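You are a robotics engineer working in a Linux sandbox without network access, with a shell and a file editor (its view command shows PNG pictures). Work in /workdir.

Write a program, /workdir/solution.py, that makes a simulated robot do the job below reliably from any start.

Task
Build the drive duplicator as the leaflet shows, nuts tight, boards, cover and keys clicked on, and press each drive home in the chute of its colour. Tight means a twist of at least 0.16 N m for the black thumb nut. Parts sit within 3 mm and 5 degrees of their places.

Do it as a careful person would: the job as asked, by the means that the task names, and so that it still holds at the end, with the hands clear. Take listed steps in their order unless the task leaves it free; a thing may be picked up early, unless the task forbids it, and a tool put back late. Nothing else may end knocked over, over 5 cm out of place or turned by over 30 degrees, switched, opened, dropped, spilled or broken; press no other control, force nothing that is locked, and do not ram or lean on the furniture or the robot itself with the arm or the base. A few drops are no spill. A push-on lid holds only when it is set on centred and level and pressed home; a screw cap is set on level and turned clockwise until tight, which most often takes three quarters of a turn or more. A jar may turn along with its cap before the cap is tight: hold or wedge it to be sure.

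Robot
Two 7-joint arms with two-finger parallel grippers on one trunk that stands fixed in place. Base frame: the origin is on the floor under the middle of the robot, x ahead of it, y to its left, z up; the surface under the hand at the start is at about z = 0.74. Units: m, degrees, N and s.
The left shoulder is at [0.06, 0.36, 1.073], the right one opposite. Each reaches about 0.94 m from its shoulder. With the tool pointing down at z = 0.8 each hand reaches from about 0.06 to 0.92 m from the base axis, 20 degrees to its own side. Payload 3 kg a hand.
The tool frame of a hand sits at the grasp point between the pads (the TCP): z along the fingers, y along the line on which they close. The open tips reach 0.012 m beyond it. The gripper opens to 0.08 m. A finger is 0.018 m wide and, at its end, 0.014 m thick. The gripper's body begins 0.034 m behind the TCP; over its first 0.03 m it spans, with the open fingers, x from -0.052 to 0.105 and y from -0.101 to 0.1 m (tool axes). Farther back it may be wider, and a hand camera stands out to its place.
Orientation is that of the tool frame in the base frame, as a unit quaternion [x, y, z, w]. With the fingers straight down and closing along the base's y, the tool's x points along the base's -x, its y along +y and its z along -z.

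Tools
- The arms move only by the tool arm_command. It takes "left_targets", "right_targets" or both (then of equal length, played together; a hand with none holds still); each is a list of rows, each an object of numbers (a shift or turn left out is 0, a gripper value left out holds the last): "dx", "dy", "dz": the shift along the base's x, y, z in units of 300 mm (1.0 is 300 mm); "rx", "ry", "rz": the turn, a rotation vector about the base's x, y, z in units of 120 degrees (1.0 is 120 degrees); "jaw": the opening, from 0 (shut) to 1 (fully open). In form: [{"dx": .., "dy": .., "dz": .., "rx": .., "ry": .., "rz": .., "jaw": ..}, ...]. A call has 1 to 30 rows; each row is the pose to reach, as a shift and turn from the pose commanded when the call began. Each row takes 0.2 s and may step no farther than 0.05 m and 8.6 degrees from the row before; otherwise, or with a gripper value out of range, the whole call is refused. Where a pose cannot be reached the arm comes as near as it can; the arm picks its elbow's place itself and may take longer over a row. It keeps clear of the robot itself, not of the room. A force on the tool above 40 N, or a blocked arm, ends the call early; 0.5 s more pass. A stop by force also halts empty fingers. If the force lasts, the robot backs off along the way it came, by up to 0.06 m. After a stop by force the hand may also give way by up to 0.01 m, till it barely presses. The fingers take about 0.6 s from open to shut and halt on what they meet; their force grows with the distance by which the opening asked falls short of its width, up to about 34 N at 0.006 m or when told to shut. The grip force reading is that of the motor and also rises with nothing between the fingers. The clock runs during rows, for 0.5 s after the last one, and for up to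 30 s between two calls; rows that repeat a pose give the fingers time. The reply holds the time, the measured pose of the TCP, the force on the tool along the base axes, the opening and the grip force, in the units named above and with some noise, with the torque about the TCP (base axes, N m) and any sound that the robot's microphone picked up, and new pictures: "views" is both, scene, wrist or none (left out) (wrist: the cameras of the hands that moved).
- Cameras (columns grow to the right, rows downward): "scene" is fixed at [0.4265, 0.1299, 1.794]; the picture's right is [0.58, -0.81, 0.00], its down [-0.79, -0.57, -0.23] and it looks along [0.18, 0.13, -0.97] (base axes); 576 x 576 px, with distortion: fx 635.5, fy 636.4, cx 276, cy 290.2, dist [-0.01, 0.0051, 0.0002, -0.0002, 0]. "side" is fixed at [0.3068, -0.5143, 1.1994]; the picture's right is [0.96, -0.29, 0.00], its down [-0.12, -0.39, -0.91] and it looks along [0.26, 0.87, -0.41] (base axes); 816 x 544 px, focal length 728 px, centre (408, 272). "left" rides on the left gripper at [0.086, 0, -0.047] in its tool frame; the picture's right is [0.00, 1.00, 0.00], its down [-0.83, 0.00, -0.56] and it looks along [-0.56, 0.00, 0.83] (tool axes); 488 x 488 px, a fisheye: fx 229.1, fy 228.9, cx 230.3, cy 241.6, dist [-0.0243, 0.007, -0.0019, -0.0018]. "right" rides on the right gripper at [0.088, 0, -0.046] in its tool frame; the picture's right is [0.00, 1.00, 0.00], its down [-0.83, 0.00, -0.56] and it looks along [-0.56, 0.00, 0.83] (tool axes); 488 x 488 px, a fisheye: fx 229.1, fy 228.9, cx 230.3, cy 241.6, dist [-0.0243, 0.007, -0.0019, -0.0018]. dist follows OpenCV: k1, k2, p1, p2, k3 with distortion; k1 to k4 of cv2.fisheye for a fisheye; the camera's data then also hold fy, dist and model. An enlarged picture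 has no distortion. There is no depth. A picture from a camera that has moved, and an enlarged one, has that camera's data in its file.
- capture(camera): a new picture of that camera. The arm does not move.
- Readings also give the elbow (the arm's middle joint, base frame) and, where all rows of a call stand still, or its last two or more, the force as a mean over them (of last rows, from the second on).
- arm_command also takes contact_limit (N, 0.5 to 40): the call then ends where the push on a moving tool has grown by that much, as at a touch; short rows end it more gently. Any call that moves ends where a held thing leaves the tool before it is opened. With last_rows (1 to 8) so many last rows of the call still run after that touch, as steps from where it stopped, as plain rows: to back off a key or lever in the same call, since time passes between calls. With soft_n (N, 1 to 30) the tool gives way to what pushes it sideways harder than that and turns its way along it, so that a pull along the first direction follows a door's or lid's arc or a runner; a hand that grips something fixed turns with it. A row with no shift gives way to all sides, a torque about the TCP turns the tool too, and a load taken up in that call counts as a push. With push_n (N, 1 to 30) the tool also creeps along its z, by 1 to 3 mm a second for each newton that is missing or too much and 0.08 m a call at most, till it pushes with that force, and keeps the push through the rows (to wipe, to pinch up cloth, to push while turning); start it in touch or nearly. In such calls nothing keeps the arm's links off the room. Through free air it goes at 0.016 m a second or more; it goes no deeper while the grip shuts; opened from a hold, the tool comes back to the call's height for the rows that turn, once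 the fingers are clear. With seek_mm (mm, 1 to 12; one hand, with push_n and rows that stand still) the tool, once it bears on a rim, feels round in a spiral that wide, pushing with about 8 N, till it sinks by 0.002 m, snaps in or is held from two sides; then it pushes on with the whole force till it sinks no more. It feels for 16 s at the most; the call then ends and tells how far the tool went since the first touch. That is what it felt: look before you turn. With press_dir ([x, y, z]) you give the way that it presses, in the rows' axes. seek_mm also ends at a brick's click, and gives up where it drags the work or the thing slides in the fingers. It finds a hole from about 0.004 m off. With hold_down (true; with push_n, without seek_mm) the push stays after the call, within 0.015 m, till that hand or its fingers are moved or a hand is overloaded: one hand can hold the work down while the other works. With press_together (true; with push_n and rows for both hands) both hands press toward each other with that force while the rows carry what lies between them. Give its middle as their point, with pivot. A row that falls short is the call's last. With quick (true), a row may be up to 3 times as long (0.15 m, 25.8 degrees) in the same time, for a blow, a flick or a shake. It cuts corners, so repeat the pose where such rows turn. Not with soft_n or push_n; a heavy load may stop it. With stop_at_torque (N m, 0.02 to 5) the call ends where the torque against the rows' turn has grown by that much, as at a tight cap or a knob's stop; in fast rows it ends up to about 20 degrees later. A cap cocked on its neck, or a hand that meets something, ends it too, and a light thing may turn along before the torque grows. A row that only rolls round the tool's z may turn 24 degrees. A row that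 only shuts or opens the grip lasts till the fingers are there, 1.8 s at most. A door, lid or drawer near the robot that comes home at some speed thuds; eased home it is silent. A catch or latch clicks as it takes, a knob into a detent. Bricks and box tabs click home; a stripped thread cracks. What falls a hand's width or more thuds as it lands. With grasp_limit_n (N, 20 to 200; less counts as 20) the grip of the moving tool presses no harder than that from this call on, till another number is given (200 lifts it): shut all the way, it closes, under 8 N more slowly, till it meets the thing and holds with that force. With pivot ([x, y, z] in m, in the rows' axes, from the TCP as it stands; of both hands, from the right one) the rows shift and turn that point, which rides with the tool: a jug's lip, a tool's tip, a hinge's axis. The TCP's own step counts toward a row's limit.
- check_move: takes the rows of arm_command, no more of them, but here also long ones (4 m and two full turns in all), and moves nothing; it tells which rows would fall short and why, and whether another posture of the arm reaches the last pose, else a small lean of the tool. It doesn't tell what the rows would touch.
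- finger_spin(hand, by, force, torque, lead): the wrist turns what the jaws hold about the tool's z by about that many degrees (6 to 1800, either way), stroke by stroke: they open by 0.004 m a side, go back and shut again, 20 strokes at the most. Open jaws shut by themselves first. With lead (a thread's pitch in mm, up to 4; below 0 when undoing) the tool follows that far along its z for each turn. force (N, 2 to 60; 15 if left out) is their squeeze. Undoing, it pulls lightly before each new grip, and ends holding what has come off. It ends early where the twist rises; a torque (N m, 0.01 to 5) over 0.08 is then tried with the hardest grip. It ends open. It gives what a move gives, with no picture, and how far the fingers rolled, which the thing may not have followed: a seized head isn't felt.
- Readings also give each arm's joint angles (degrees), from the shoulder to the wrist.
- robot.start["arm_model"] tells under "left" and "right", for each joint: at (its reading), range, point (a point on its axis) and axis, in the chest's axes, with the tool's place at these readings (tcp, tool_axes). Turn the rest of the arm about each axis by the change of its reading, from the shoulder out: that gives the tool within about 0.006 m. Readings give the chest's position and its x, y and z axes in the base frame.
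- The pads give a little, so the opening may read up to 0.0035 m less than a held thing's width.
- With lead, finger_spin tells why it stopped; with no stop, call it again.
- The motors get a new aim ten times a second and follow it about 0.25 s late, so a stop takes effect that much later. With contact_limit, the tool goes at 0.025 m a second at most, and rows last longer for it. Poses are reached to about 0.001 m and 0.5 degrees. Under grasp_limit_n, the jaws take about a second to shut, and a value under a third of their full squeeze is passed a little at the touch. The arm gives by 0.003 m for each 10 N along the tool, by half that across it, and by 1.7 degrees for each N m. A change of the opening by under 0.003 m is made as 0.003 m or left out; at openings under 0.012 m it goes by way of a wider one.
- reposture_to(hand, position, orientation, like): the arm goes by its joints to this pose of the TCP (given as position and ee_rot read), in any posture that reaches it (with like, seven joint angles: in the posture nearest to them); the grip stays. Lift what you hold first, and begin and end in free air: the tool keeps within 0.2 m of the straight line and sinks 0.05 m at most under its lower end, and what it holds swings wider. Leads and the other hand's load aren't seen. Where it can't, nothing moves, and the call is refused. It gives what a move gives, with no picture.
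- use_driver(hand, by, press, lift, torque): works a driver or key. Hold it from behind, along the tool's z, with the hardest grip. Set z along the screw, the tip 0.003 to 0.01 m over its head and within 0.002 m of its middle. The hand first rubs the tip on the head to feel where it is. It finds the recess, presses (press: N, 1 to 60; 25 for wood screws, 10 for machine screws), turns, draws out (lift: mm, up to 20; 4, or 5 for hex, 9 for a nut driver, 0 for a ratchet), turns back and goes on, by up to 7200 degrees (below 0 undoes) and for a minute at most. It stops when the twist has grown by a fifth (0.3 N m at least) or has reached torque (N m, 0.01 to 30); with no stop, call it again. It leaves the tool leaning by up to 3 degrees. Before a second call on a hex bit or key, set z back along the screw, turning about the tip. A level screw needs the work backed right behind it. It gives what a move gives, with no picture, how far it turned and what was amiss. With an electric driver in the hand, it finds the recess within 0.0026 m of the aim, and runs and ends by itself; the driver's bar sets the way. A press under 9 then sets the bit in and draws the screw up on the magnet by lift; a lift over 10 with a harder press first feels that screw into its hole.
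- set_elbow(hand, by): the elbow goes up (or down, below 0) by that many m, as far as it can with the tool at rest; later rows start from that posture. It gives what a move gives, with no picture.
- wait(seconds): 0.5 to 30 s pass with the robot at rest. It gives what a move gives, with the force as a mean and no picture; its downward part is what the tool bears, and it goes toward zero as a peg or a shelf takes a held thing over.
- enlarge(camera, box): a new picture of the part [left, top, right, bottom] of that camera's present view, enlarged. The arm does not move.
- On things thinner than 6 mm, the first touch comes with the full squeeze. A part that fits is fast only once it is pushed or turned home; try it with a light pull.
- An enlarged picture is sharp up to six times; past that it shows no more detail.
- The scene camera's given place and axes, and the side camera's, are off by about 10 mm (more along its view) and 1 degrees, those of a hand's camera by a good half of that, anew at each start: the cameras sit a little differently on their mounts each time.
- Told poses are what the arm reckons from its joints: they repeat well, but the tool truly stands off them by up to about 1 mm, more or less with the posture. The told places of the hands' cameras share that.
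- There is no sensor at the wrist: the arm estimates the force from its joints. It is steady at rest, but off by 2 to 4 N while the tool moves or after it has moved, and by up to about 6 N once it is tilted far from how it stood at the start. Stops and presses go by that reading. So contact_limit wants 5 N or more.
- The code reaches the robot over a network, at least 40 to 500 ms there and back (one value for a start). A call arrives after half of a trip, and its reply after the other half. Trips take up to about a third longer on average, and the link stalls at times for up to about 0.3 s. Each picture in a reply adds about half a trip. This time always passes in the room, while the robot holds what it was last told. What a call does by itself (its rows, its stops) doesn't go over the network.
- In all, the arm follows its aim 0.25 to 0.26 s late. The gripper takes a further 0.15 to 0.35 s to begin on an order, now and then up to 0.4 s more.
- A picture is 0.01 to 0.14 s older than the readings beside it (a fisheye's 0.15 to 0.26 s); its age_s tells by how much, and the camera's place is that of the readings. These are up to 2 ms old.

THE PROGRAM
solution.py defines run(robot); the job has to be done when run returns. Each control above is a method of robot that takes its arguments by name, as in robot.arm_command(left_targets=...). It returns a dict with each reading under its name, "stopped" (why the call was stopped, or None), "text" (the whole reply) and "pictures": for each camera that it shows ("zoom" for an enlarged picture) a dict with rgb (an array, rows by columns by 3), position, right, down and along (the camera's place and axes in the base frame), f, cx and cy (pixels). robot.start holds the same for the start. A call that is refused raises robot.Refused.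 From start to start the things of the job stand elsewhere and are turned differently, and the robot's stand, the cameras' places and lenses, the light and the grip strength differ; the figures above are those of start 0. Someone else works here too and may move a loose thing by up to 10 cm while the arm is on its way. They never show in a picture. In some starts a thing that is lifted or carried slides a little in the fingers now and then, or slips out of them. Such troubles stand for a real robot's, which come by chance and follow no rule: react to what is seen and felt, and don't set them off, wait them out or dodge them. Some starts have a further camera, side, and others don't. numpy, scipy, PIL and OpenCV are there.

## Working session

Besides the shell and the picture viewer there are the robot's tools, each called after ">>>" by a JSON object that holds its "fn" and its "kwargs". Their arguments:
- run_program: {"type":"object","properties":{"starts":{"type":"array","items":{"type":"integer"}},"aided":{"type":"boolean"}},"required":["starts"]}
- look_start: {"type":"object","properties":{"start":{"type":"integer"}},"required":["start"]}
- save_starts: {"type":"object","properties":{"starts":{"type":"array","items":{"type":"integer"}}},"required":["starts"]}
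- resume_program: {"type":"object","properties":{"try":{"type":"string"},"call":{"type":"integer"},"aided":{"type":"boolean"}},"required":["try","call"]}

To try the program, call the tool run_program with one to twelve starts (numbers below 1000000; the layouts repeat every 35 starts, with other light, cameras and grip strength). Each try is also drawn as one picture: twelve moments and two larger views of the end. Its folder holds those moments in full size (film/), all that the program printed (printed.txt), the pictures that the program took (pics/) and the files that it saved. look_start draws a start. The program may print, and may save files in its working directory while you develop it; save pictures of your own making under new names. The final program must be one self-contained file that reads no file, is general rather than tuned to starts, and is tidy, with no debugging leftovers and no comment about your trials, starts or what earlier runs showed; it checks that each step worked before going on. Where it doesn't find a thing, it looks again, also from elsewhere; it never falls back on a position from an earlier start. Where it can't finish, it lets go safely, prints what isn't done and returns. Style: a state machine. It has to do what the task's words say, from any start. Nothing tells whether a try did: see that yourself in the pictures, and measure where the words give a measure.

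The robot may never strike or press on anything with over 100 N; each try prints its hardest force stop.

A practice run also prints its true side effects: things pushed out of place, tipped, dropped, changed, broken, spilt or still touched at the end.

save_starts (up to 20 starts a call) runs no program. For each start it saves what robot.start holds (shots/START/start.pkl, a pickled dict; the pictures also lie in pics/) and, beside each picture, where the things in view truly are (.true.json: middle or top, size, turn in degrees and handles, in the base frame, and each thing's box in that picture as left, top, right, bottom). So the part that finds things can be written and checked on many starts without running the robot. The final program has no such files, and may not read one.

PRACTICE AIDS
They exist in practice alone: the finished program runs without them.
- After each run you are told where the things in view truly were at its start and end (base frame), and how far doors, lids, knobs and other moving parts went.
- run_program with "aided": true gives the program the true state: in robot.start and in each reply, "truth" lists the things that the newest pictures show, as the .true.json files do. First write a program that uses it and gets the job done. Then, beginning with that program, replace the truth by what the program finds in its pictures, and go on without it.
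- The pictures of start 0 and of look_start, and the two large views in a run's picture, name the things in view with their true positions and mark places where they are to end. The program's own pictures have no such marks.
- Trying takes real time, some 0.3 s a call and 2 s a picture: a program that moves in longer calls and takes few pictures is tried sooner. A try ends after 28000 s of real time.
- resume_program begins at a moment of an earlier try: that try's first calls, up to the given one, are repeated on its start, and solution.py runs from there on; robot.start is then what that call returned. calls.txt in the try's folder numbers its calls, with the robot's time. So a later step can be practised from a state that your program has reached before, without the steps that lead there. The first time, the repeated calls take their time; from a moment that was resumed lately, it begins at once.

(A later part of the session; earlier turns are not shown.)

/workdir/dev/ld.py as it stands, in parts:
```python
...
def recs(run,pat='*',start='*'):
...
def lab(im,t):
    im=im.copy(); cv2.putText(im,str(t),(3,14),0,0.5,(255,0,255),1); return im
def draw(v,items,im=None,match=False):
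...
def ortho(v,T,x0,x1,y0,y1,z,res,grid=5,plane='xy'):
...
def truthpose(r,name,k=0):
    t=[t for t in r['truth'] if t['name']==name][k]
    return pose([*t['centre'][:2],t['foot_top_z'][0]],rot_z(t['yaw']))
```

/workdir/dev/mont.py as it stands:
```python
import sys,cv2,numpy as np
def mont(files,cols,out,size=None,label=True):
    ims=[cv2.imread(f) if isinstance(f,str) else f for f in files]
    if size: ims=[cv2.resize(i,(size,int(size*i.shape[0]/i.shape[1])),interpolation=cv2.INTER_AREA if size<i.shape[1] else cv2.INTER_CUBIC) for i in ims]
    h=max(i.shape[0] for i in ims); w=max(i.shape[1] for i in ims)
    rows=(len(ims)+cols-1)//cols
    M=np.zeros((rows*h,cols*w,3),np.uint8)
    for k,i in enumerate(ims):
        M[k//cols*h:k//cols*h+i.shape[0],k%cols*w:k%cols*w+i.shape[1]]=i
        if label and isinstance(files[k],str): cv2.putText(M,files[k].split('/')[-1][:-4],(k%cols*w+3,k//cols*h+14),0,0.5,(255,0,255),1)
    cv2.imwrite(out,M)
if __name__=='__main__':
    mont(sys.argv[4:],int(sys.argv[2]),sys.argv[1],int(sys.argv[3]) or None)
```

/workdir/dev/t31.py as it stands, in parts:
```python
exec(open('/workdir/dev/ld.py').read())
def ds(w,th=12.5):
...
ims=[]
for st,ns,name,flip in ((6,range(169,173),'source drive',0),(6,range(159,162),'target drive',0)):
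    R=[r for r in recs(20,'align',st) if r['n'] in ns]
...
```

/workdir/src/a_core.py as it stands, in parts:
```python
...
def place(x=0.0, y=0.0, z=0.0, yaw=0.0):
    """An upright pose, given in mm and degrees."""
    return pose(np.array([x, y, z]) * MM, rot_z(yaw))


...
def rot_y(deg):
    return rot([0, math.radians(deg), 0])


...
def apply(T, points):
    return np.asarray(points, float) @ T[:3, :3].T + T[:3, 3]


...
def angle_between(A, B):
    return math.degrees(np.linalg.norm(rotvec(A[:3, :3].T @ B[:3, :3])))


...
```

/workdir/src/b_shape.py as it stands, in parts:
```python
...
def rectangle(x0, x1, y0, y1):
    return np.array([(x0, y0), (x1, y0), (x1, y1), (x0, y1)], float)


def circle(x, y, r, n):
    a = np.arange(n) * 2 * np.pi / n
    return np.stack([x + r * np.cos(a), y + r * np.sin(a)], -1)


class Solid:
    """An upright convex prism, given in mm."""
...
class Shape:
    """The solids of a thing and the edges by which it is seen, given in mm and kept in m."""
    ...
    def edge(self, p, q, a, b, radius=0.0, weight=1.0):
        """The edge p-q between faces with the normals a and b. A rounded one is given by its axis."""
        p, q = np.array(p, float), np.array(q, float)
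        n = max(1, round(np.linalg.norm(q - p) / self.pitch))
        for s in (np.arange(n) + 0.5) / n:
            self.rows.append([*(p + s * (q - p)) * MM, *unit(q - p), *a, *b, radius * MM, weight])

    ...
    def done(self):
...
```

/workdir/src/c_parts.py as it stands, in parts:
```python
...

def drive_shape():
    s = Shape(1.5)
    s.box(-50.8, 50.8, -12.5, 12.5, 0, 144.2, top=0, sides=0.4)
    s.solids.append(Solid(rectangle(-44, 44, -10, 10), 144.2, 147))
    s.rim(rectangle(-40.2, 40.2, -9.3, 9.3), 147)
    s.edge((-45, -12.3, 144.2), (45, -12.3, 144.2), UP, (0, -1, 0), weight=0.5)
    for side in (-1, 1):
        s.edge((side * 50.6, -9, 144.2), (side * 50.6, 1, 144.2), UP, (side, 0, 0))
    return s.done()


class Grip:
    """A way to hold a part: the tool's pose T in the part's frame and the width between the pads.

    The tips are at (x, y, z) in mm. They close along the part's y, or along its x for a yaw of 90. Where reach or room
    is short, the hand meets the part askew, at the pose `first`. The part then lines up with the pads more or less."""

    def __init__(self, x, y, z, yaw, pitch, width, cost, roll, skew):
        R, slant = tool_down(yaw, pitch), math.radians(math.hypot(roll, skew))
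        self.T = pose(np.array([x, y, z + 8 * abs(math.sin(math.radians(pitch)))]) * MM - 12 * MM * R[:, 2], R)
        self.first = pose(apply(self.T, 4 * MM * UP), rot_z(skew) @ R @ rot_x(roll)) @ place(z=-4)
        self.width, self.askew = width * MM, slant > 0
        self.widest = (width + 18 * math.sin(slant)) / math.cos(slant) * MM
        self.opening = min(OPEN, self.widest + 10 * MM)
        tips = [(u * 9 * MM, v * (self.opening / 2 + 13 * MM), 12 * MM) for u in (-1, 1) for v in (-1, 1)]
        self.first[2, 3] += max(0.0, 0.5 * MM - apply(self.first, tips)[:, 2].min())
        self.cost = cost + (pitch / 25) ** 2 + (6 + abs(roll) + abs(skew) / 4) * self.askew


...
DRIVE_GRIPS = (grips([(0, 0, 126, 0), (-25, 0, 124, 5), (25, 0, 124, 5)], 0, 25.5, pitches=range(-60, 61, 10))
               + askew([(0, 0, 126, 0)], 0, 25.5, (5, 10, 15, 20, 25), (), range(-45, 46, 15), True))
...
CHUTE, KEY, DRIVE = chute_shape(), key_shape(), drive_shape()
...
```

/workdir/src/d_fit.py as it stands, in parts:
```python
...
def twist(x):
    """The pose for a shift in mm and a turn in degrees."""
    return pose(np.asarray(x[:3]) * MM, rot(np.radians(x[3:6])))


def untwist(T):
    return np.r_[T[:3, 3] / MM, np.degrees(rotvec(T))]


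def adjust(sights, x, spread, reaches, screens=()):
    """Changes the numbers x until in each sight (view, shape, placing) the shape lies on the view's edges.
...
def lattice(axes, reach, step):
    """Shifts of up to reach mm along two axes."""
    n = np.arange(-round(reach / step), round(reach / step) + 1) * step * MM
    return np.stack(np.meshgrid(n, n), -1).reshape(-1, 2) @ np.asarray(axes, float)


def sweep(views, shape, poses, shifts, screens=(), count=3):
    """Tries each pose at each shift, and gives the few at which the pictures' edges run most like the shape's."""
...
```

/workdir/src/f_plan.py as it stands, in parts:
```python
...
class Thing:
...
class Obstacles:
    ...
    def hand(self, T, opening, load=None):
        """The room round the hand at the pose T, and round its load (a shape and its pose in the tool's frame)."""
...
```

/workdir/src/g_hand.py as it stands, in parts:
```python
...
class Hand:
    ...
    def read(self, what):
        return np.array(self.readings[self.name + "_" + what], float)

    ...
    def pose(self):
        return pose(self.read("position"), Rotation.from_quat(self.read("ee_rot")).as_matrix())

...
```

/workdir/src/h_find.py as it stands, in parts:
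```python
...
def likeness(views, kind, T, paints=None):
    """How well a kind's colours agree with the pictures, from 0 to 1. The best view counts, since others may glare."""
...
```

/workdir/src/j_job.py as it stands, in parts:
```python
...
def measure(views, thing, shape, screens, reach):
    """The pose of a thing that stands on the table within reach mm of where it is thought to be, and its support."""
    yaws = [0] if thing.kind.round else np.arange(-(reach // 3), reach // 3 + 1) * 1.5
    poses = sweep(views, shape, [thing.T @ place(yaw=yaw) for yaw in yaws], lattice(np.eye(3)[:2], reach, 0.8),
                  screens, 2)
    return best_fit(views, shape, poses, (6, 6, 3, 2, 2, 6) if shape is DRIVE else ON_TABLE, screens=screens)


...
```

View /workdir/v/a.png

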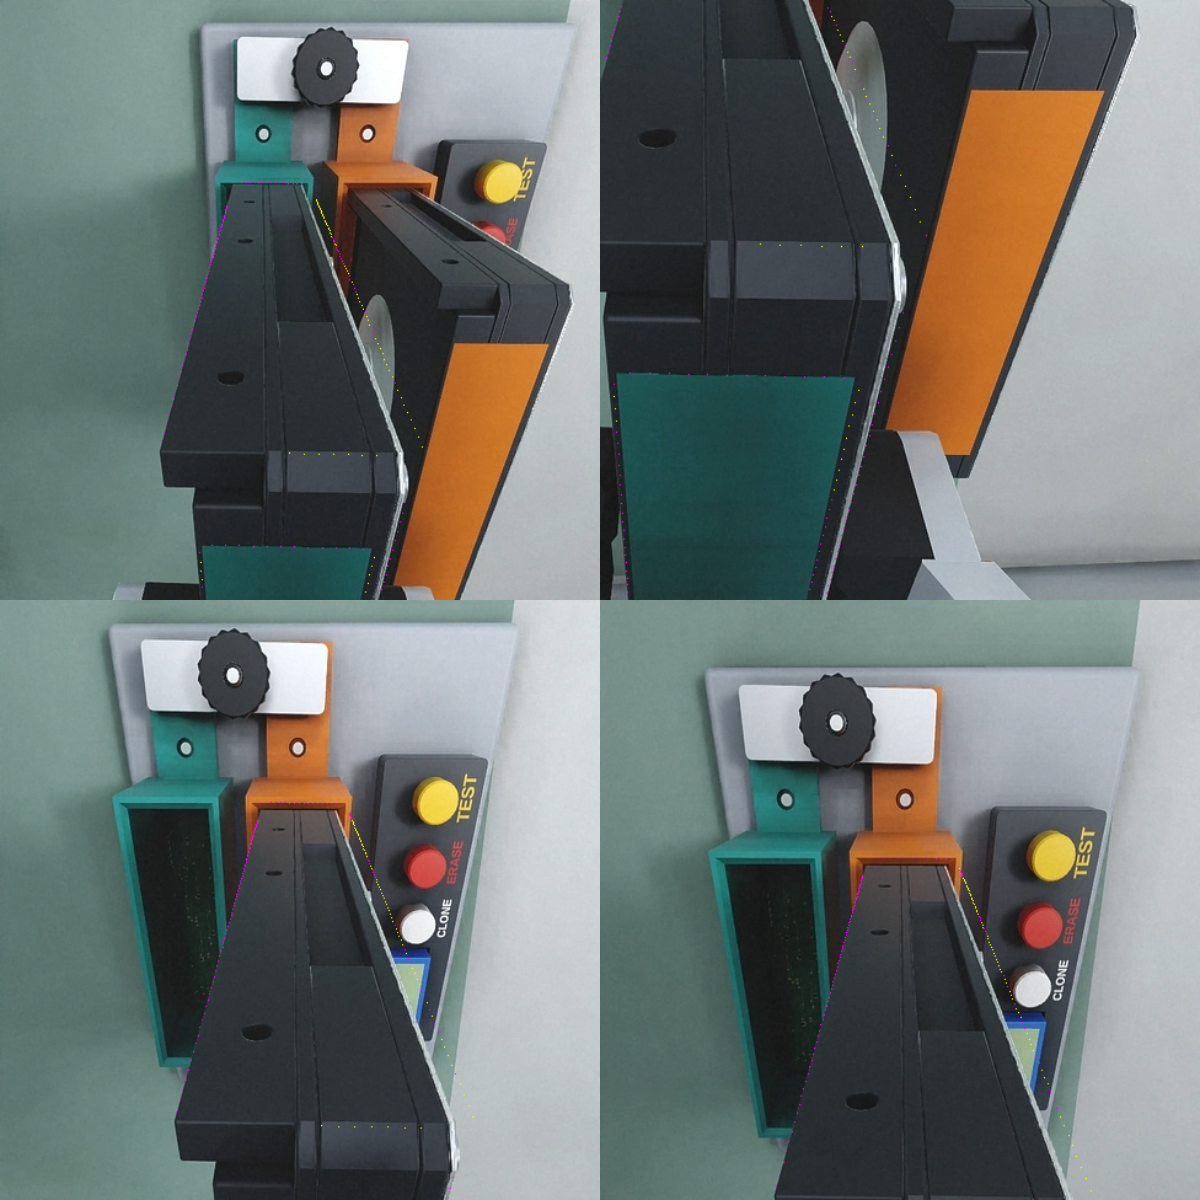

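```bash
cd /workdir; grep -E "== (teal|orange) drive" runs/020_start[16]/log.txt | cut -c1-220; cat > dev/t32.py <<'E'
exec(open('/workdir/dev/ld.py').read())
ims=[]
for st in (1,6):
  RR=recs(20,'align',st)
  for r in RR:
    for name in ('source drive','target drive'):
        t=[t for t in r['truth'] if t['name']==name]
        if t and np.linalg.norm(np.subtract(t[0]['centre'],r['tool'][:3,3]))<0.09:
            T0=truthpose(r,name); tool=r['tool']
            g=min([g for g in DRIVE_GRIPS if not g.askew],key=lambda g:angle_between(inv(g.T),inv(tool)@T0)+1000*np.linalg.norm((inv(g.T)-inv(tool)@T0)[:3,3]))
            T=tool@inv(g.T); v=r['v']; eye=apply(inv(T),v.T[:3,3])/MM
            print(st,r['n'],name,r['cam'],eye,v.f[0].round(),t[0].get('tilt'),untwist(inv(T)@T0))
E
python3 dev/t32.py
```

```text
runs/020_start1/log.txt:== orange drive -> orange drive right cost 0.65 w 25.50 at [  2.  -0. 139.] z [-0.17  0.   -0.98] askew 0 call 801 pic 225 t 1370
runs/020_start1/log.txt:== teal drive -> teal drive right cost 20.29 w 25.50 at [  3.  -0. 140.] z [-0.26  0.   -0.97] askew 10 call 848 pic 234 t 1453
runs/020_start6/log.txt:== orange drive -> orange drive right cost 0.34 w 25.50 at [  0.   0. 138.] z [ 0.  0. -1.] askew 0 call 676 pic 155 t 1209
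runs/020_start6/log.txt:== teal drive -> teal drive right cost 1.91 w 25.50 at [  0.   0. 138.] z [ 0.  0. -1.] askew 0 call 718 pic 164 t 1271
runs/020_start6/log.txt:== teal drive -> teal drive left cost 1.79 w 25.50 at [  0.   0. 138.] z [ 0.  0. -1.] askew 0 call 790 pic 195 t 1437
1 226 target drive right [ 90.393  -3.251 174.237] 412.0 1 [ 2.664 -0.303 -2.861  0.527  0.028  0.087]
1 227 target drive right [ 90.393  -3.251 174.237] 329.0 1 [ 2.664 -0.296 -2.761  0.53   0.028  0.087]
1 228 target drive right [ 90.393  -3.251 174.237] 402.0 1 [ 1.665 -0.335 -2.861  0.527  0.028  0.084]
1 229 target drive right [ 90.393  -3.251 174.237] 396.0 0 [ 1.01  -0.229 -2.009  0.508  1.128 -0.375]
1 230 target drive right [ 90.393  -3.251 174.237] 333.0 0 [ 1.108 -0.223 -2.111  0.508  1.128 -0.375]
1 231 target drive right [ 90.393  -3.251 174.237] 390.0 0 [ 1.108 -0.223 -2.111  0.508  1.128 -0.375]
1 238 source drive right [ 97.155  -3.251 159.175] 369.0 1 [-8.92  -0.501 -0.414  0.471  5.14   0.022]
1 239 source drive right [ 97.155  -3.251 159.175] 295.0 1 [-8.921 -0.489 -0.413  0.475  5.141  0.021]
1 240 source drive right [ 97.155  -3.251 159.175] 199.0 1 [-8.921 -0.492 -0.413  0.473  5.141  0.019]
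1 241 source drive right [ 97.155  -3.251 159.175] 539.0 1 [-8.92  -0.501 -0.414  0.471  5.14   0.022]
6 156 target drive right [ 81.527   4.092 180.382] 367.0 2 [ 3.638 -1.538  1.149 -0.034 -0.037 -0.053]
6 157 target drive right [ 81.527   4.092 180.382] 178.0 2 [ 3.638 -1.539  1.049 -0.034 -0.037 -0.053]
6 158 target drive right [ 81.527   4.092 180.382] 453.0 2 [ 3.65  -1.539  1.043 -0.034 -0.041 -0.053]
6 159 target drive right [ 81.527   4.092 180.382] 411.0 0 [ 5.344 -1.557  2.033 -0.118 -1.244 -0.183]
6 160 target drive right [ 81.527   4.092 180.382] 278.0 0 [ 5.344 -1.557  2.033 -0.118 -1.244 -0.184]
6 161 target drive right [ 81.527   4.092 180.382] 436.0 0 [ 5.344 -1.557  2.033 -0.118 -1.244 -0.183]
6 165 source drive right [ 81.527   4.092 180.382] 367.0 0 [ 0.076 -1.78  -0.526 -0.034 -0.086  0.231]
6 166 source drive right [ 81.527   4.092 180.382] 178.0 0 [ 0.076 -1.778 -0.527 -0.035 -0.086  0.225]
6 167 source drive right [ 81.527   4.092 180.382] 408.0 0 [ 0.084 -1.777 -0.63  -0.035 -0.088  0.225]
6 168 source drive right [ 81.527   4.092 180.382] 567.0 0 [ 0.092 -1.787 -0.634 -0.038 -0.091  0.227]
6 169 source drive right [ 81.527   4.092 180.382] 393.0 1 [-1.566 -1.521 -1.41   0.239  1.429 -0.181]
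6 170 source drive right [ 81.527   4.092 180.382] 325.0 1 [-1.566 -1.521 -1.41   0.239  1.429 -0.181]
6 171 source drive right [ 81.527   4.092 180.382] 412.0 1 [-1.579 -1.523 -1.404  0.238  1.433 -0.181]
6 172 source drive right [ 81.527   4.092 180.382] 553.0 1 [-1.579 -1.511 -1.403  0.243  1.434 -0.179]
6 196 source drive left [-80.374   3.093 190.809] 464.0 1 [ 0.896  0.656 -1.41  -0.187  0.005 -0.163]
6 197 source drive left [-80.374   3.093 190.809] 442.0 1 [ 0.897  0.635 -1.41  -0.194  0.004 -0.162]
6 198 source drive left [-80.374   3.093 190.809] 467.0 1 [ 0.891  0.635 -1.412 -0.194  0.006 -0.162]
6 199 source drive left [-80.374   3.093 190.809] 642.0 1 [ 0.897  0.635 -1.41  -0.194  0.004 -0.162]
6 200 source drive left [-80.374   3.093 190.809] 492.0 0 [ 2.199  0.601 -1.387  0.19  -1.195  0.396]
6 201 source drive left [-80.374   3.093 190.809] 448.0 0 [ 2.201  0.59  -1.487  0.185 -1.195  0.399]
6 202 source drive left [-80.374   3.093 190.809] 469.0 0 [ 2.201  0.59  -1.487  0.185 -1.195  0.399]
6 203 source drive left [-80.374   3.093 190.809] 613.0 0 [ 2.202  0.58  -1.487  0.183 -1.195  0.397]
```

```bash
cd /workdir; cat > dev/t33.py <<'E'
exec(open('/workdir/dev/ld.py').read())
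ims=[]
for st,n,name in ((6,165,'source drive'),(6,168,'source drive'),(6,200,'source drive'),(6,203,'source drive'),(1,229,'target drive'),(6,159,'target drive')):
    r=[r for r in recs(20,'align',st) if r['n']==n][0]; v=r['v']
    T0=truthpose(r,name); t=[t for t in r['truth'] if t['name']==name][0]
    T0[2,3]=t['centre'][2]-.0735
    # put the drive midway between the pads
    loc=apply(inv(T0),r['tool'][:3,3]); T0=T0@pose((0,loc[1],0))
    eye=apply(inv(T0),v.T[:3,3])/MM; print(eye)
    im=ortho(v,T0,-20,20,-10,150,np.sign(eye[0])*50.8,0.2,5,'yz')
    ims.append(lab(im,f'{st}/{n}'))
cv2.imwrite('v/a.png',np.hstack(ims))
E
python3 dev/t33.py
```

```text
[ 81.745   3.739 180.289]
[ 81.744   3.742 180.39 ]
[-78.526   3.823 193.366]
[-78.526   3.817 193.467]
[ 85.91   -2.357 178.488]
[ 80.019   4.269 176.165]
```

View /workdir/v/a.png

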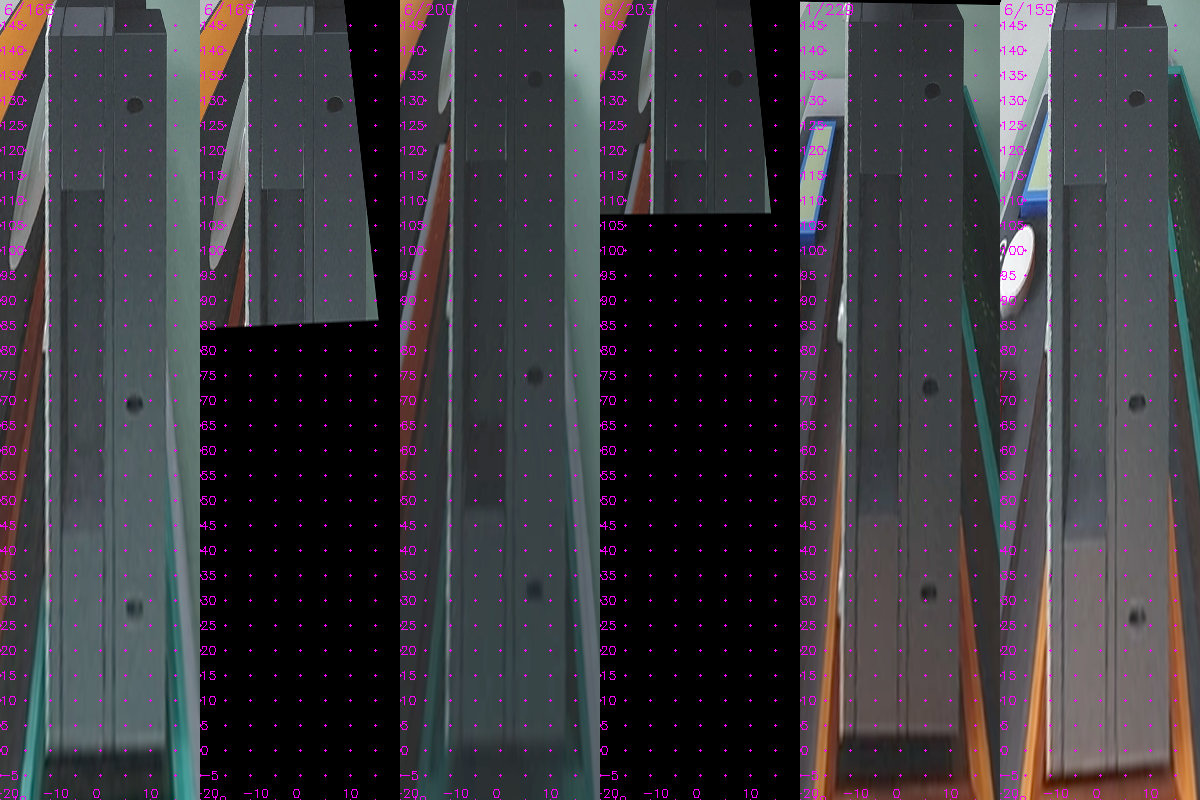

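```bash
cd /workdir; cat > dev/t31.py <<'E'
exec(open('/workdir/dev/ld.py').read())
def ds():
    s = Shape(1.5)
    s.solids += [Solid(rectangle(-50.8, 50.8, -11, 13), 0, 144), Solid(rectangle(-46, 46, -13, 0), 0, 141),
                 Solid(rectangle(-44, 44, -10, 10), 144, 147)]
    s.rim(rectangle(-40.2, 40.2, -9.3, 9.3), 147)
    s.edge((-45, -11, 144.2), (45, -11, 144.2), UP, (0, -1, 0), weight=0.3)
    for x in (-50.8, 50.8):
        out = (np.sign(x), 0, 0)
        s.edge((x, 13, 1), (x, 13, 143), out, (0, 1, 0), weight=0.4)
        s.edge((x, -10.5, 1), (x, -10.5, 141), out, out, weight=0.2)
        s.edge((x, -9, 143.8), (x, 12, 143.8), UP, out)
        s.edge((x, -9, 0), (x, 12, 0), -UP, out, weight=2)
        for z in (28.5, 70.1, 130.1):
            hole = circle(6.7, z, 1.6, 8)
            for p, q in zip(hole, np.roll(hole, -1, 0)):
                s.edge((x, *p), (x, *q), out, out, weight=2)
    return s.done()
def measure_hold(hand, views, screens):
    shape, grip, tool = hand.thing.kind.shape, hand.grip, views[0].tool
    pads, across = tool @ place(z=7), tool[:3, :2].T
    own = place(z=-7) @ hand.hold
    sights = [(view, shape, lambda x, _: pads @ twist(x) @ own) for view in views]
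    found = []
    for tilts, shifts, spread in ((np.linspace(-3,3,13), lattice(across, 2, 0.5), (2, 1, 0.25, 1, 2, 2)),
                                  (range(-24, 25, 3), lattice([across[0], UP], 7, 0.7), (2, 1, 5, 2, 10, 3))):
        for T in sweep(views, shape, [pads @ pose(R=rot_y(tilt)) @ own for tilt in tilts], shifts, screens, 3):
            x, support = adjust(sights, untwist(inv(pads) @ T @ inv(own)), spread, (1.5, 1, 0.5, 0.4), screens)
            found.append((support - 0.05 * (spread[2] > 1), support, x)); print('     ',round(support,3),x)
        _, support, x = max(found, key=lambda fitted: fitted[0])
        if support > 0.7 and abs(x[0]) < 1.5:
            break
    hand.hold = place(z=7) @ twist(x) @ own
    return support
class H: pass
ims=[]
sh=ds()
for st,ns,name in ((6,range(165,169),'source drive'),(6,range(169,173),'source drive'),(6,range(156,159),'target drive'),(6,range(159,162),'target drive'),(6,range(196,200),'source drive'),(6,range(200,204),'source drive'),(1,range(226,229),'target drive'),(1,range(229,232),'target drive')):
    R=[r for r in recs(20,'align',st) if r['n'] in ns]
    views=[r['v'] for r in R]
    t=[t for t in R[0]['truth'] if t['name']==name][0]
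    T0=truthpose(R[0],name); tool=views[0].tool
    g=min([g for g in DRIVE_GRIPS if not g.askew],key=lambda g:angle_between(inv(g.T),inv(tool)@T0)+1000*np.linalg.norm((inv(g.T)-inv(tool)@T0)[:3,3]))
    h=H(); h.thing=H(); h.thing.kind=H(); h.thing.kind.shape=sh; h.grip=g; h.hold=inv(g.T)
    s=measure_hold(h,views,[])
    T=tool@h.hold
    print(st,ns[0],round(s,2),'tilt true',t['tilt'],'est %.1f'%np.degrees(np.arccos(T[2,2])),'centre',(np.array(t['centre'])-apply(T,[0,0,.0735]))/MM)
    ims+=[cv2.resize(draw(v,[(sh,T)]),(600,600)) for v in views[:1]]
cv2.imwrite('v/a.png',np.vstack([np.hstack(ims[1:4:2]),np.hstack(ims[5:8:2])]))
E
python3 dev/t31.py
```

```text
      0.824 [ 0.641  0.353 -0.424  0.006 -0.242 -0.557]
      0.836 [-0.001 -0.531  0.592 -0.16  -0.039  0.128]
      0.665 [ 0.846  0.62   0.183 -0.312  0.623 -0.903]
6 165 0.84 tilt true 0 est 0.2 centre [-2.1    0.186  0.564]
      0.771 [ 0.659  0.274 -0.164 -0.056 -0.013 -0.411]
      0.872 [ 0.127 -0.368  0.461 -0.369 -0.135 -0.3  ]
      0.771 [ 0.657  0.274 -0.159 -0.055 -0.012 -0.41 ]
6 169 0.87 tilt true 1 est 1.4 centre [-1.853 -0.111  0.542]
      0.736 [ 1.739  0.063 -0.584 -0.128  1.74  -0.808]
      0.786 [ 1.847 -0.108 -1.204 -0.039  1.726 -0.437]
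      0.69 [ 1.819 -0.135 -0.375 -0.114  1.663 -0.575]
      0.765 [ 3.774  0.121 -3.819  0.099  0.957 -0.128]
      0.604 [ 2.469  0.468 -0.503 -0.734  3.457 -1.091]
      0.537 [-0.258 -0.032 -4.093  0.322  5.589  0.161]
6 156 0.79 tilt true 2 est 1.7 centre [-1.565  0.124  1.418]
      0.795 [ 2.07  -0.019 -0.808 -0.325  2.592 -0.511]
      0.799 [ 1.942 -0.009 -1.266 -0.1    1.708 -0.54 ]
      0.783 [ 2.125  0.074 -0.904 -0.35   2.572 -0.627]
      0.591 [ 1.367  0.128 -2.86   0.252  3.043 -0.057]
      0.541 [ 5.168  0.149 -0.792  0.297  0.115  0.299]
      0.638 [-4.543  0.068 -3.191  0.032  5.933 -0.118]
6 159 0.8 tilt true 0 est 0.5 centre [-1.325  0.027  1.219]
      0.763 [-0.991  0.515  0.498  0.339 -0.549 -0.105]
      0.76 [-0.975  0.512  0.471  0.335 -0.554 -0.107]
      0.635 [-1.916  0.504 -0.132  0.098 -0.054 -0.259]
6 196 0.76 tilt true 1 est 0.6 centre [ 0.775  0.577 -0.414]
      0.549 [-0.647  0.102  0.389  0.093 -0.205 -0.246]
      0.805 [-1.105  0.508  0.598  0.38  -0.498 -0.122]
      0.568 [-0.285  0.123 -0.09   0.696  0.352  0.171]
6 200 0.81 tilt true 0 est 0.9 centre [ 0.311  0.93  -0.29 ]
      0.674 [ 2.046 -0.199  0.254 -0.234 -0.407  0.071]
      0.674 [ 2.05  -0.203  0.241 -0.235 -0.409  0.075]
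      0.646 [ 1.423  0.838 -0.322  0.361  0.305 -0.254]
      0.76 [ 2.972  0.133  1.908 -0.125 -0.484  0.085]
      0.578 [ 5.842 -0.051  0.71   0.16  -2.247  0.404]
      0.567 [-2.043 -0.124  0.991 -0.208  1.974 -0.15 ]
1 226 0.76 tilt true 1 est 0.8 centre [-0.731 -0.576  0.028]
      0.589 [ 1.564  0.502 -0.291  0.301  1.434  0.45 ]
      0.68 [ 2.386  0.247  0.107 -0.462  0.285 -0.055]
      0.676 [ 1.979 -0.158  0.21  -0.213 -0.444  0.066]
      0.671 [ 3.234  0.096  1.611  0.329 -0.156  0.237]
      0.57 [ 6.36  -0.028  0.447  0.142 -2.553  0.427]
      0.545 [-2.37   0.023  0.419  0.019  2.603  0.165]
1 229 0.68 tilt true 0 est 1.7 centre [-0.186  0.149 -2.006]
```

View /workdir/v/a.png

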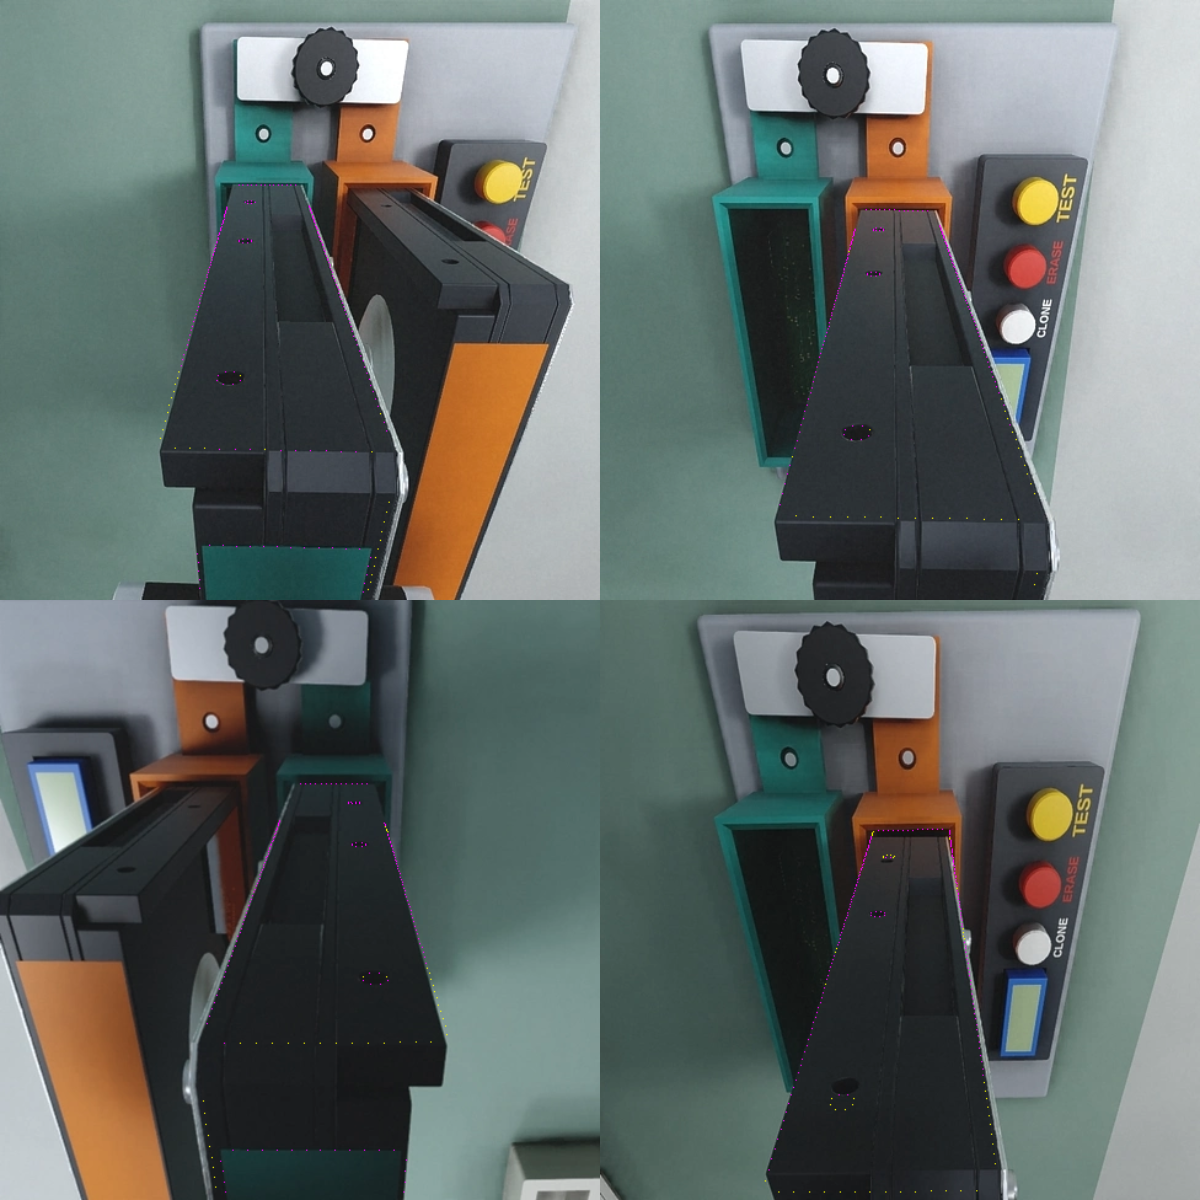

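```bash
cd /workdir; python3 - <<'E'
import re
p='/workdir/src/c_parts.py'; s=open(p).read()
a=s.index('def drive_shape'); b=s.index('class Grip')
s=s[:a]+'''def drive_shape():
    s = Shape(1.5)
    s.solids += [Solid(rectangle(-50.8, 50.8, -11, 13), 0, 144), Solid(rectangle(-46, 46, -13, 0), 0, 141),
                 Solid(rectangle(-44, 44, -10, 10), 144, 147)]
    s.rim(rectangle(-40.2, 40.2, -9.3, 9.3), 147)
    s.edge((-45, -11, 144.2), (45, -11, 144.2), UP, (0, -1, 0), weight=0.3)
    for x in (-50.8, 50.8):
        out = (np.sign(x), 0, 0)
        s.edge((x, 13, 1), (x, 13, 143), out, (0, 1, 0), weight=0.3)
        s.edge((x, -10.5, 1), (x, -10.5, 141), out, out, weight=0.15)
        s.edge((x, -9, 143.8), (x, 12, 143.8), UP, out, weight=0.5)
        s.edge((x, -9, 0), (x, 12, 0), -UP, out, weight=1.5)
        for hole in (circle(6.7, z, 1.6, 8) for z in (28.5, 70.1, 130.1)):
            for p, q in zip(hole, np.roll(hole, -1, 0)):
                s.edge((x, *p), (x, *q), out, out, weight=2.5)
    return s.done()


'''+s[b:]
open(p,'w').write(s)
E
cat > dev/t31.py <<'E'
exec(open('/workdir/dev/ld.py').read())
import time
def measure_hold(hand, views, screens):
    shape, grip, tool = hand.thing.kind.shape, hand.grip, views[0].tool
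    pads, across = tool @ place(z=7), tool[:3, :2].T
    own = place(z=-7) @ hand.hold
    sights = [(view, shape, lambda x, _: pads @ twist(x) @ own) for view in views]
    fine = np.linspace(-3, 3, 1 + 2 * math.ceil(np.linalg.norm(own[:3, 3]) / 0.02))
    def fits(x, tilts, shifts, spread):
        poses = [pads @ twist(x) @ pose(R=rot_y(tilt)) @ own for tilt in tilts]
        return [adjust(sights, untwist(inv(pads) @ T @ inv(own)), spread, (1.2, 0.8, 0.5, 0.4), screens)
                for T in sweep(views, shape, poses, shifts, screens, 3)]
    x, support = max(fits(np.zeros(6), fine, lattice(across, 2, 0.5), (2, 1, 0.25, 1, 2, 2)), key=lambda f: f[1])
    if support < 0.8 or abs(x[0]) > 1.5:
        loose, upright = (2, 1, 5, 2, 10, 3), [across[0], UP]
        found = [(x, support + 0.04)] + fits(np.zeros(6), range(-24, 25, 3), lattice(upright, 7, 0.7), loose)
        for k in range(2):
            found += fits(max(found, key=lambda f: f[1])[0], fine, lattice(upright, 3, 0.5), loose)
        x, support = max(found, key=lambda f: f[1])
    hand.hold = place(z=7) @ twist(x) @ own
    return support
class H: pass
rng=np.random.default_rng(0)
sh=DRIVE
for st,ns,name in ((6,range(165,169),'source drive'),(6,range(169,173),'source drive'),(6,range(156,159),'target drive'),(6,range(159,162),'target drive'),(6,range(196,200),'source drive'),(6,range(200,204),'source drive'),(1,range(226,229),'target drive'),(1,range(229,232),'target drive')):
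    R=[r for r in recs(20,'align',st) if r['n'] in ns]
    views=[r['v'] for r in R]
    t=[t for t in R[0]['truth'] if t['name']==name][0]
    T0=truthpose(R[0],name); tool=views[0].tool
    g=min([g for g in DRIVE_GRIPS if not g.askew],key=lambda g:angle_between(inv(g.T),inv(tool)@T0)+1000*np.linalg.norm((inv(g.T)-inv(tool)@T0)[:3,3]))
    out=[];t0=time.time()
    for k in range(4):
        h=H(); h.thing=H(); h.thing.kind=H(); h.thing.kind.shape=sh; h.grip=g; h.hold=twist(rng.uniform(-1,1,6)*np.array([3,0,3,0,8,0])*(k>0))@inv(g.T)
        s=measure_hold(h,views,[])
        T=tool@h.hold
        if k==0: T1=T; print(st,ns[0],round(s,2),'tilt true',t['tilt'],'est %.1f'%np.degrees(np.arccos(T[2,2])),'centre',(np.array(t['centre'])-apply(T,[0,0,.0735]))/MM,end=' ')
        else: print('| %.2f'%s,((inv(T1)@T)[:3,3]/MM).round(1),end=' ')
    print('%.1fs'%((time.time()-t0)/4))
E
OMP_NUM_THREADS=1 python3 dev/t31.py
```

```text
6 165 0.83 tilt true 0 est 0.2 centre [-2.007  0.192  0.542] | 0.83 [ 0.2 -0.4  1. ] | 0.85 [-0.   0.1 -0.2] | 0.82 [ 0.2 -0.3  1.1] 0.9s
6 169 0.88 tilt true 1 est 1.4 centre [-1.837 -0.091  0.522] | 0.87 [ 0.3 -0.   2.6] | 0.84 [ 0.4  0.3 -1.3] | 0.88 [0.2 0.3 1.4] 0.4s
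6 156 0.82 tilt true 2 est 1.5 centre [-1.711  0.395  0.524] | 0.83 [-0.   0.1 -0. ] | 0.86 [ 0.2 -0.1  1.7] | 0.82 [ 0. -0. -0.] 0.8s
6 159 0.93 tilt true 0 est 0.2 centre [-1.114  0.835 -1.208] | 0.88 [-0.2  0.2 -1.5] | 0.93 [ 0.  -0.1  0. ] | 0.91 [0.  0.2 0. ] 0.7s
6 196 0.8 tilt true 1 est 0.6 centre [ 0.748  0.555 -0.493] | 0.86 [-0.4 -0.4  2.5] | 0.79 [ 0.   0.1 -0.4] | 0.82 [-0.4 -0.3  2.8] 0.9s
6 200 0.83 tilt true 0 est 0.8 centre [ 0.249  0.868 -0.477] | 0.87 [-0.4  0.   3.1] | 0.84 [-0.4  0.1  3.2] | 0.83 [-0.4  0.   3.2] 0.9s
1 226 0.9 tilt true 1 est 1.0 centre [-1.045 -0.838 -0.527] | 0.89 [ 0.  -0.   0.3] | 0.85 [-0.  -0.1 -0.5] | 0.89 [ 0.  -0.   0.3] 0.6s
1 229 0.9 tilt true 0 est 0.5 centre [-0.975 -0.512 -1.234] | 0.90 [-0.  0.  0.] | 0.90 [-0.  0.  0.] | 0.90 [-0.  0. -0.] 0.8s
```

```bash
cd /workdir; ls runs/020_start1 | grep -v pkl; grep -n -E "F \[[^]]*(3[0-9]|4[0-9])\.[0-9]?" runs/020_start1/log.txt | sed -E "s/ +/ /g" | cut -c1-200 | head; grep -n -i -E "stop" runs/020_start1/calls.txt | head; head -5 runs/020_start1/calls.txt; cat runs/020_start1/printed.txt | head
```

```text
calls.txt
film
film.png
log.txt
pics
printed.txt
solution.py
352: #670 1042.4 l arm_ [635.2 205. 767.2] F [-2.2 -2.6 30.8] w38.6 g33 
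1 3.2 s reposture_to
2 4.9 s reposture_to
3 7.1 s reposture_to
4 9.9 s arm_command
5 10.1 s enlarge
```

```bash
cd /workdir; cat > dev/t34.py <<'E'
exec(open('/workdir/dev/ld.py').read())
ims=[]
for st,ns,name,K in ((1,[225],'target drive',ORANGE_DRIVE),(1,[234],'source drive',TEAL_DRIVE),(6,[155],'target drive',ORANGE_DRIVE),(6,[164],'source drive',TEAL_DRIVE),(6,[195],'source drive',TEAL_DRIVE)):
    R=[r for r in recs(20,'sight',st) if r['n'] in ns]
    views=[r['v'] for r in R]; T0=truthpose(R[0],name); t=[t for t in R[0]['truth'] if t['name']==name][0]
    print(st,ns,t['tilt'],t['foot_top_z'],end=' ')
    for half in HALF:
        T,s=measure(views,Thing(K,T0@place(yaw=half)),DRIVE,[],12)
        print('| %.2f'%s,untwist(inv(T0@place(yaw=half))@T).round(1),'%.2f'%likeness(views,K,T,DRIVE_SIDES),end=' ')
        if half==0: ims.append(cv2.resize(draw(views[0],[(DRIVE,T)]),(400,400)))
    print()
cv2.imwrite('v/a.png',np.vstack([np.hstack(ims[:3]),np.hstack(ims[2:5])]))
E
OMP_NUM_THREADS=1 python3 dev/t34.py
```

```text
1 [225] 0 [0.744, 0.891] | 0.80 [ 0.1  0.5  0.9 -0.1  0.1 -0.6] 0.00 | 0.62 [ 1.2 -0.  -0.   0.1 -0.3 -0.7] 0.00 
1 [234] 0 [0.744, 0.891] | 0.75 [ 0.   1.3  0.5 -0.1 -0.1 -1.2] 0.00 | 0.58 [ 5.1 -0.9 -1.3  0.1  0.3 -0.6] 0.00 
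6 [155] 0 [0.744, 0.891] | 0.82 [ 0.2  0.8 -0.4 -0.2  0.   0.3] 0.00 | 0.71 [-1.8 -4.2  0.3 -1.   0.4  0.3] 0.00 
6 [164] 0 [0.744, 0.891] | 0.86 [ 0.   2.  -0.5  0.   0.1  0.4] 0.00 | 0.63 [ 4.1 -3.2 -0.5 -0.5  0.1  0.7] 0.00 
6 [195] 0 [0.74, 0.887] | 0.80 [ 0.6 -1.3  0.1 -0.4  0.2  0.5] 0.00 | 0.67 [-0.6 -2.   0.8 -0.8 -0.1  0.4] 0.00 
```

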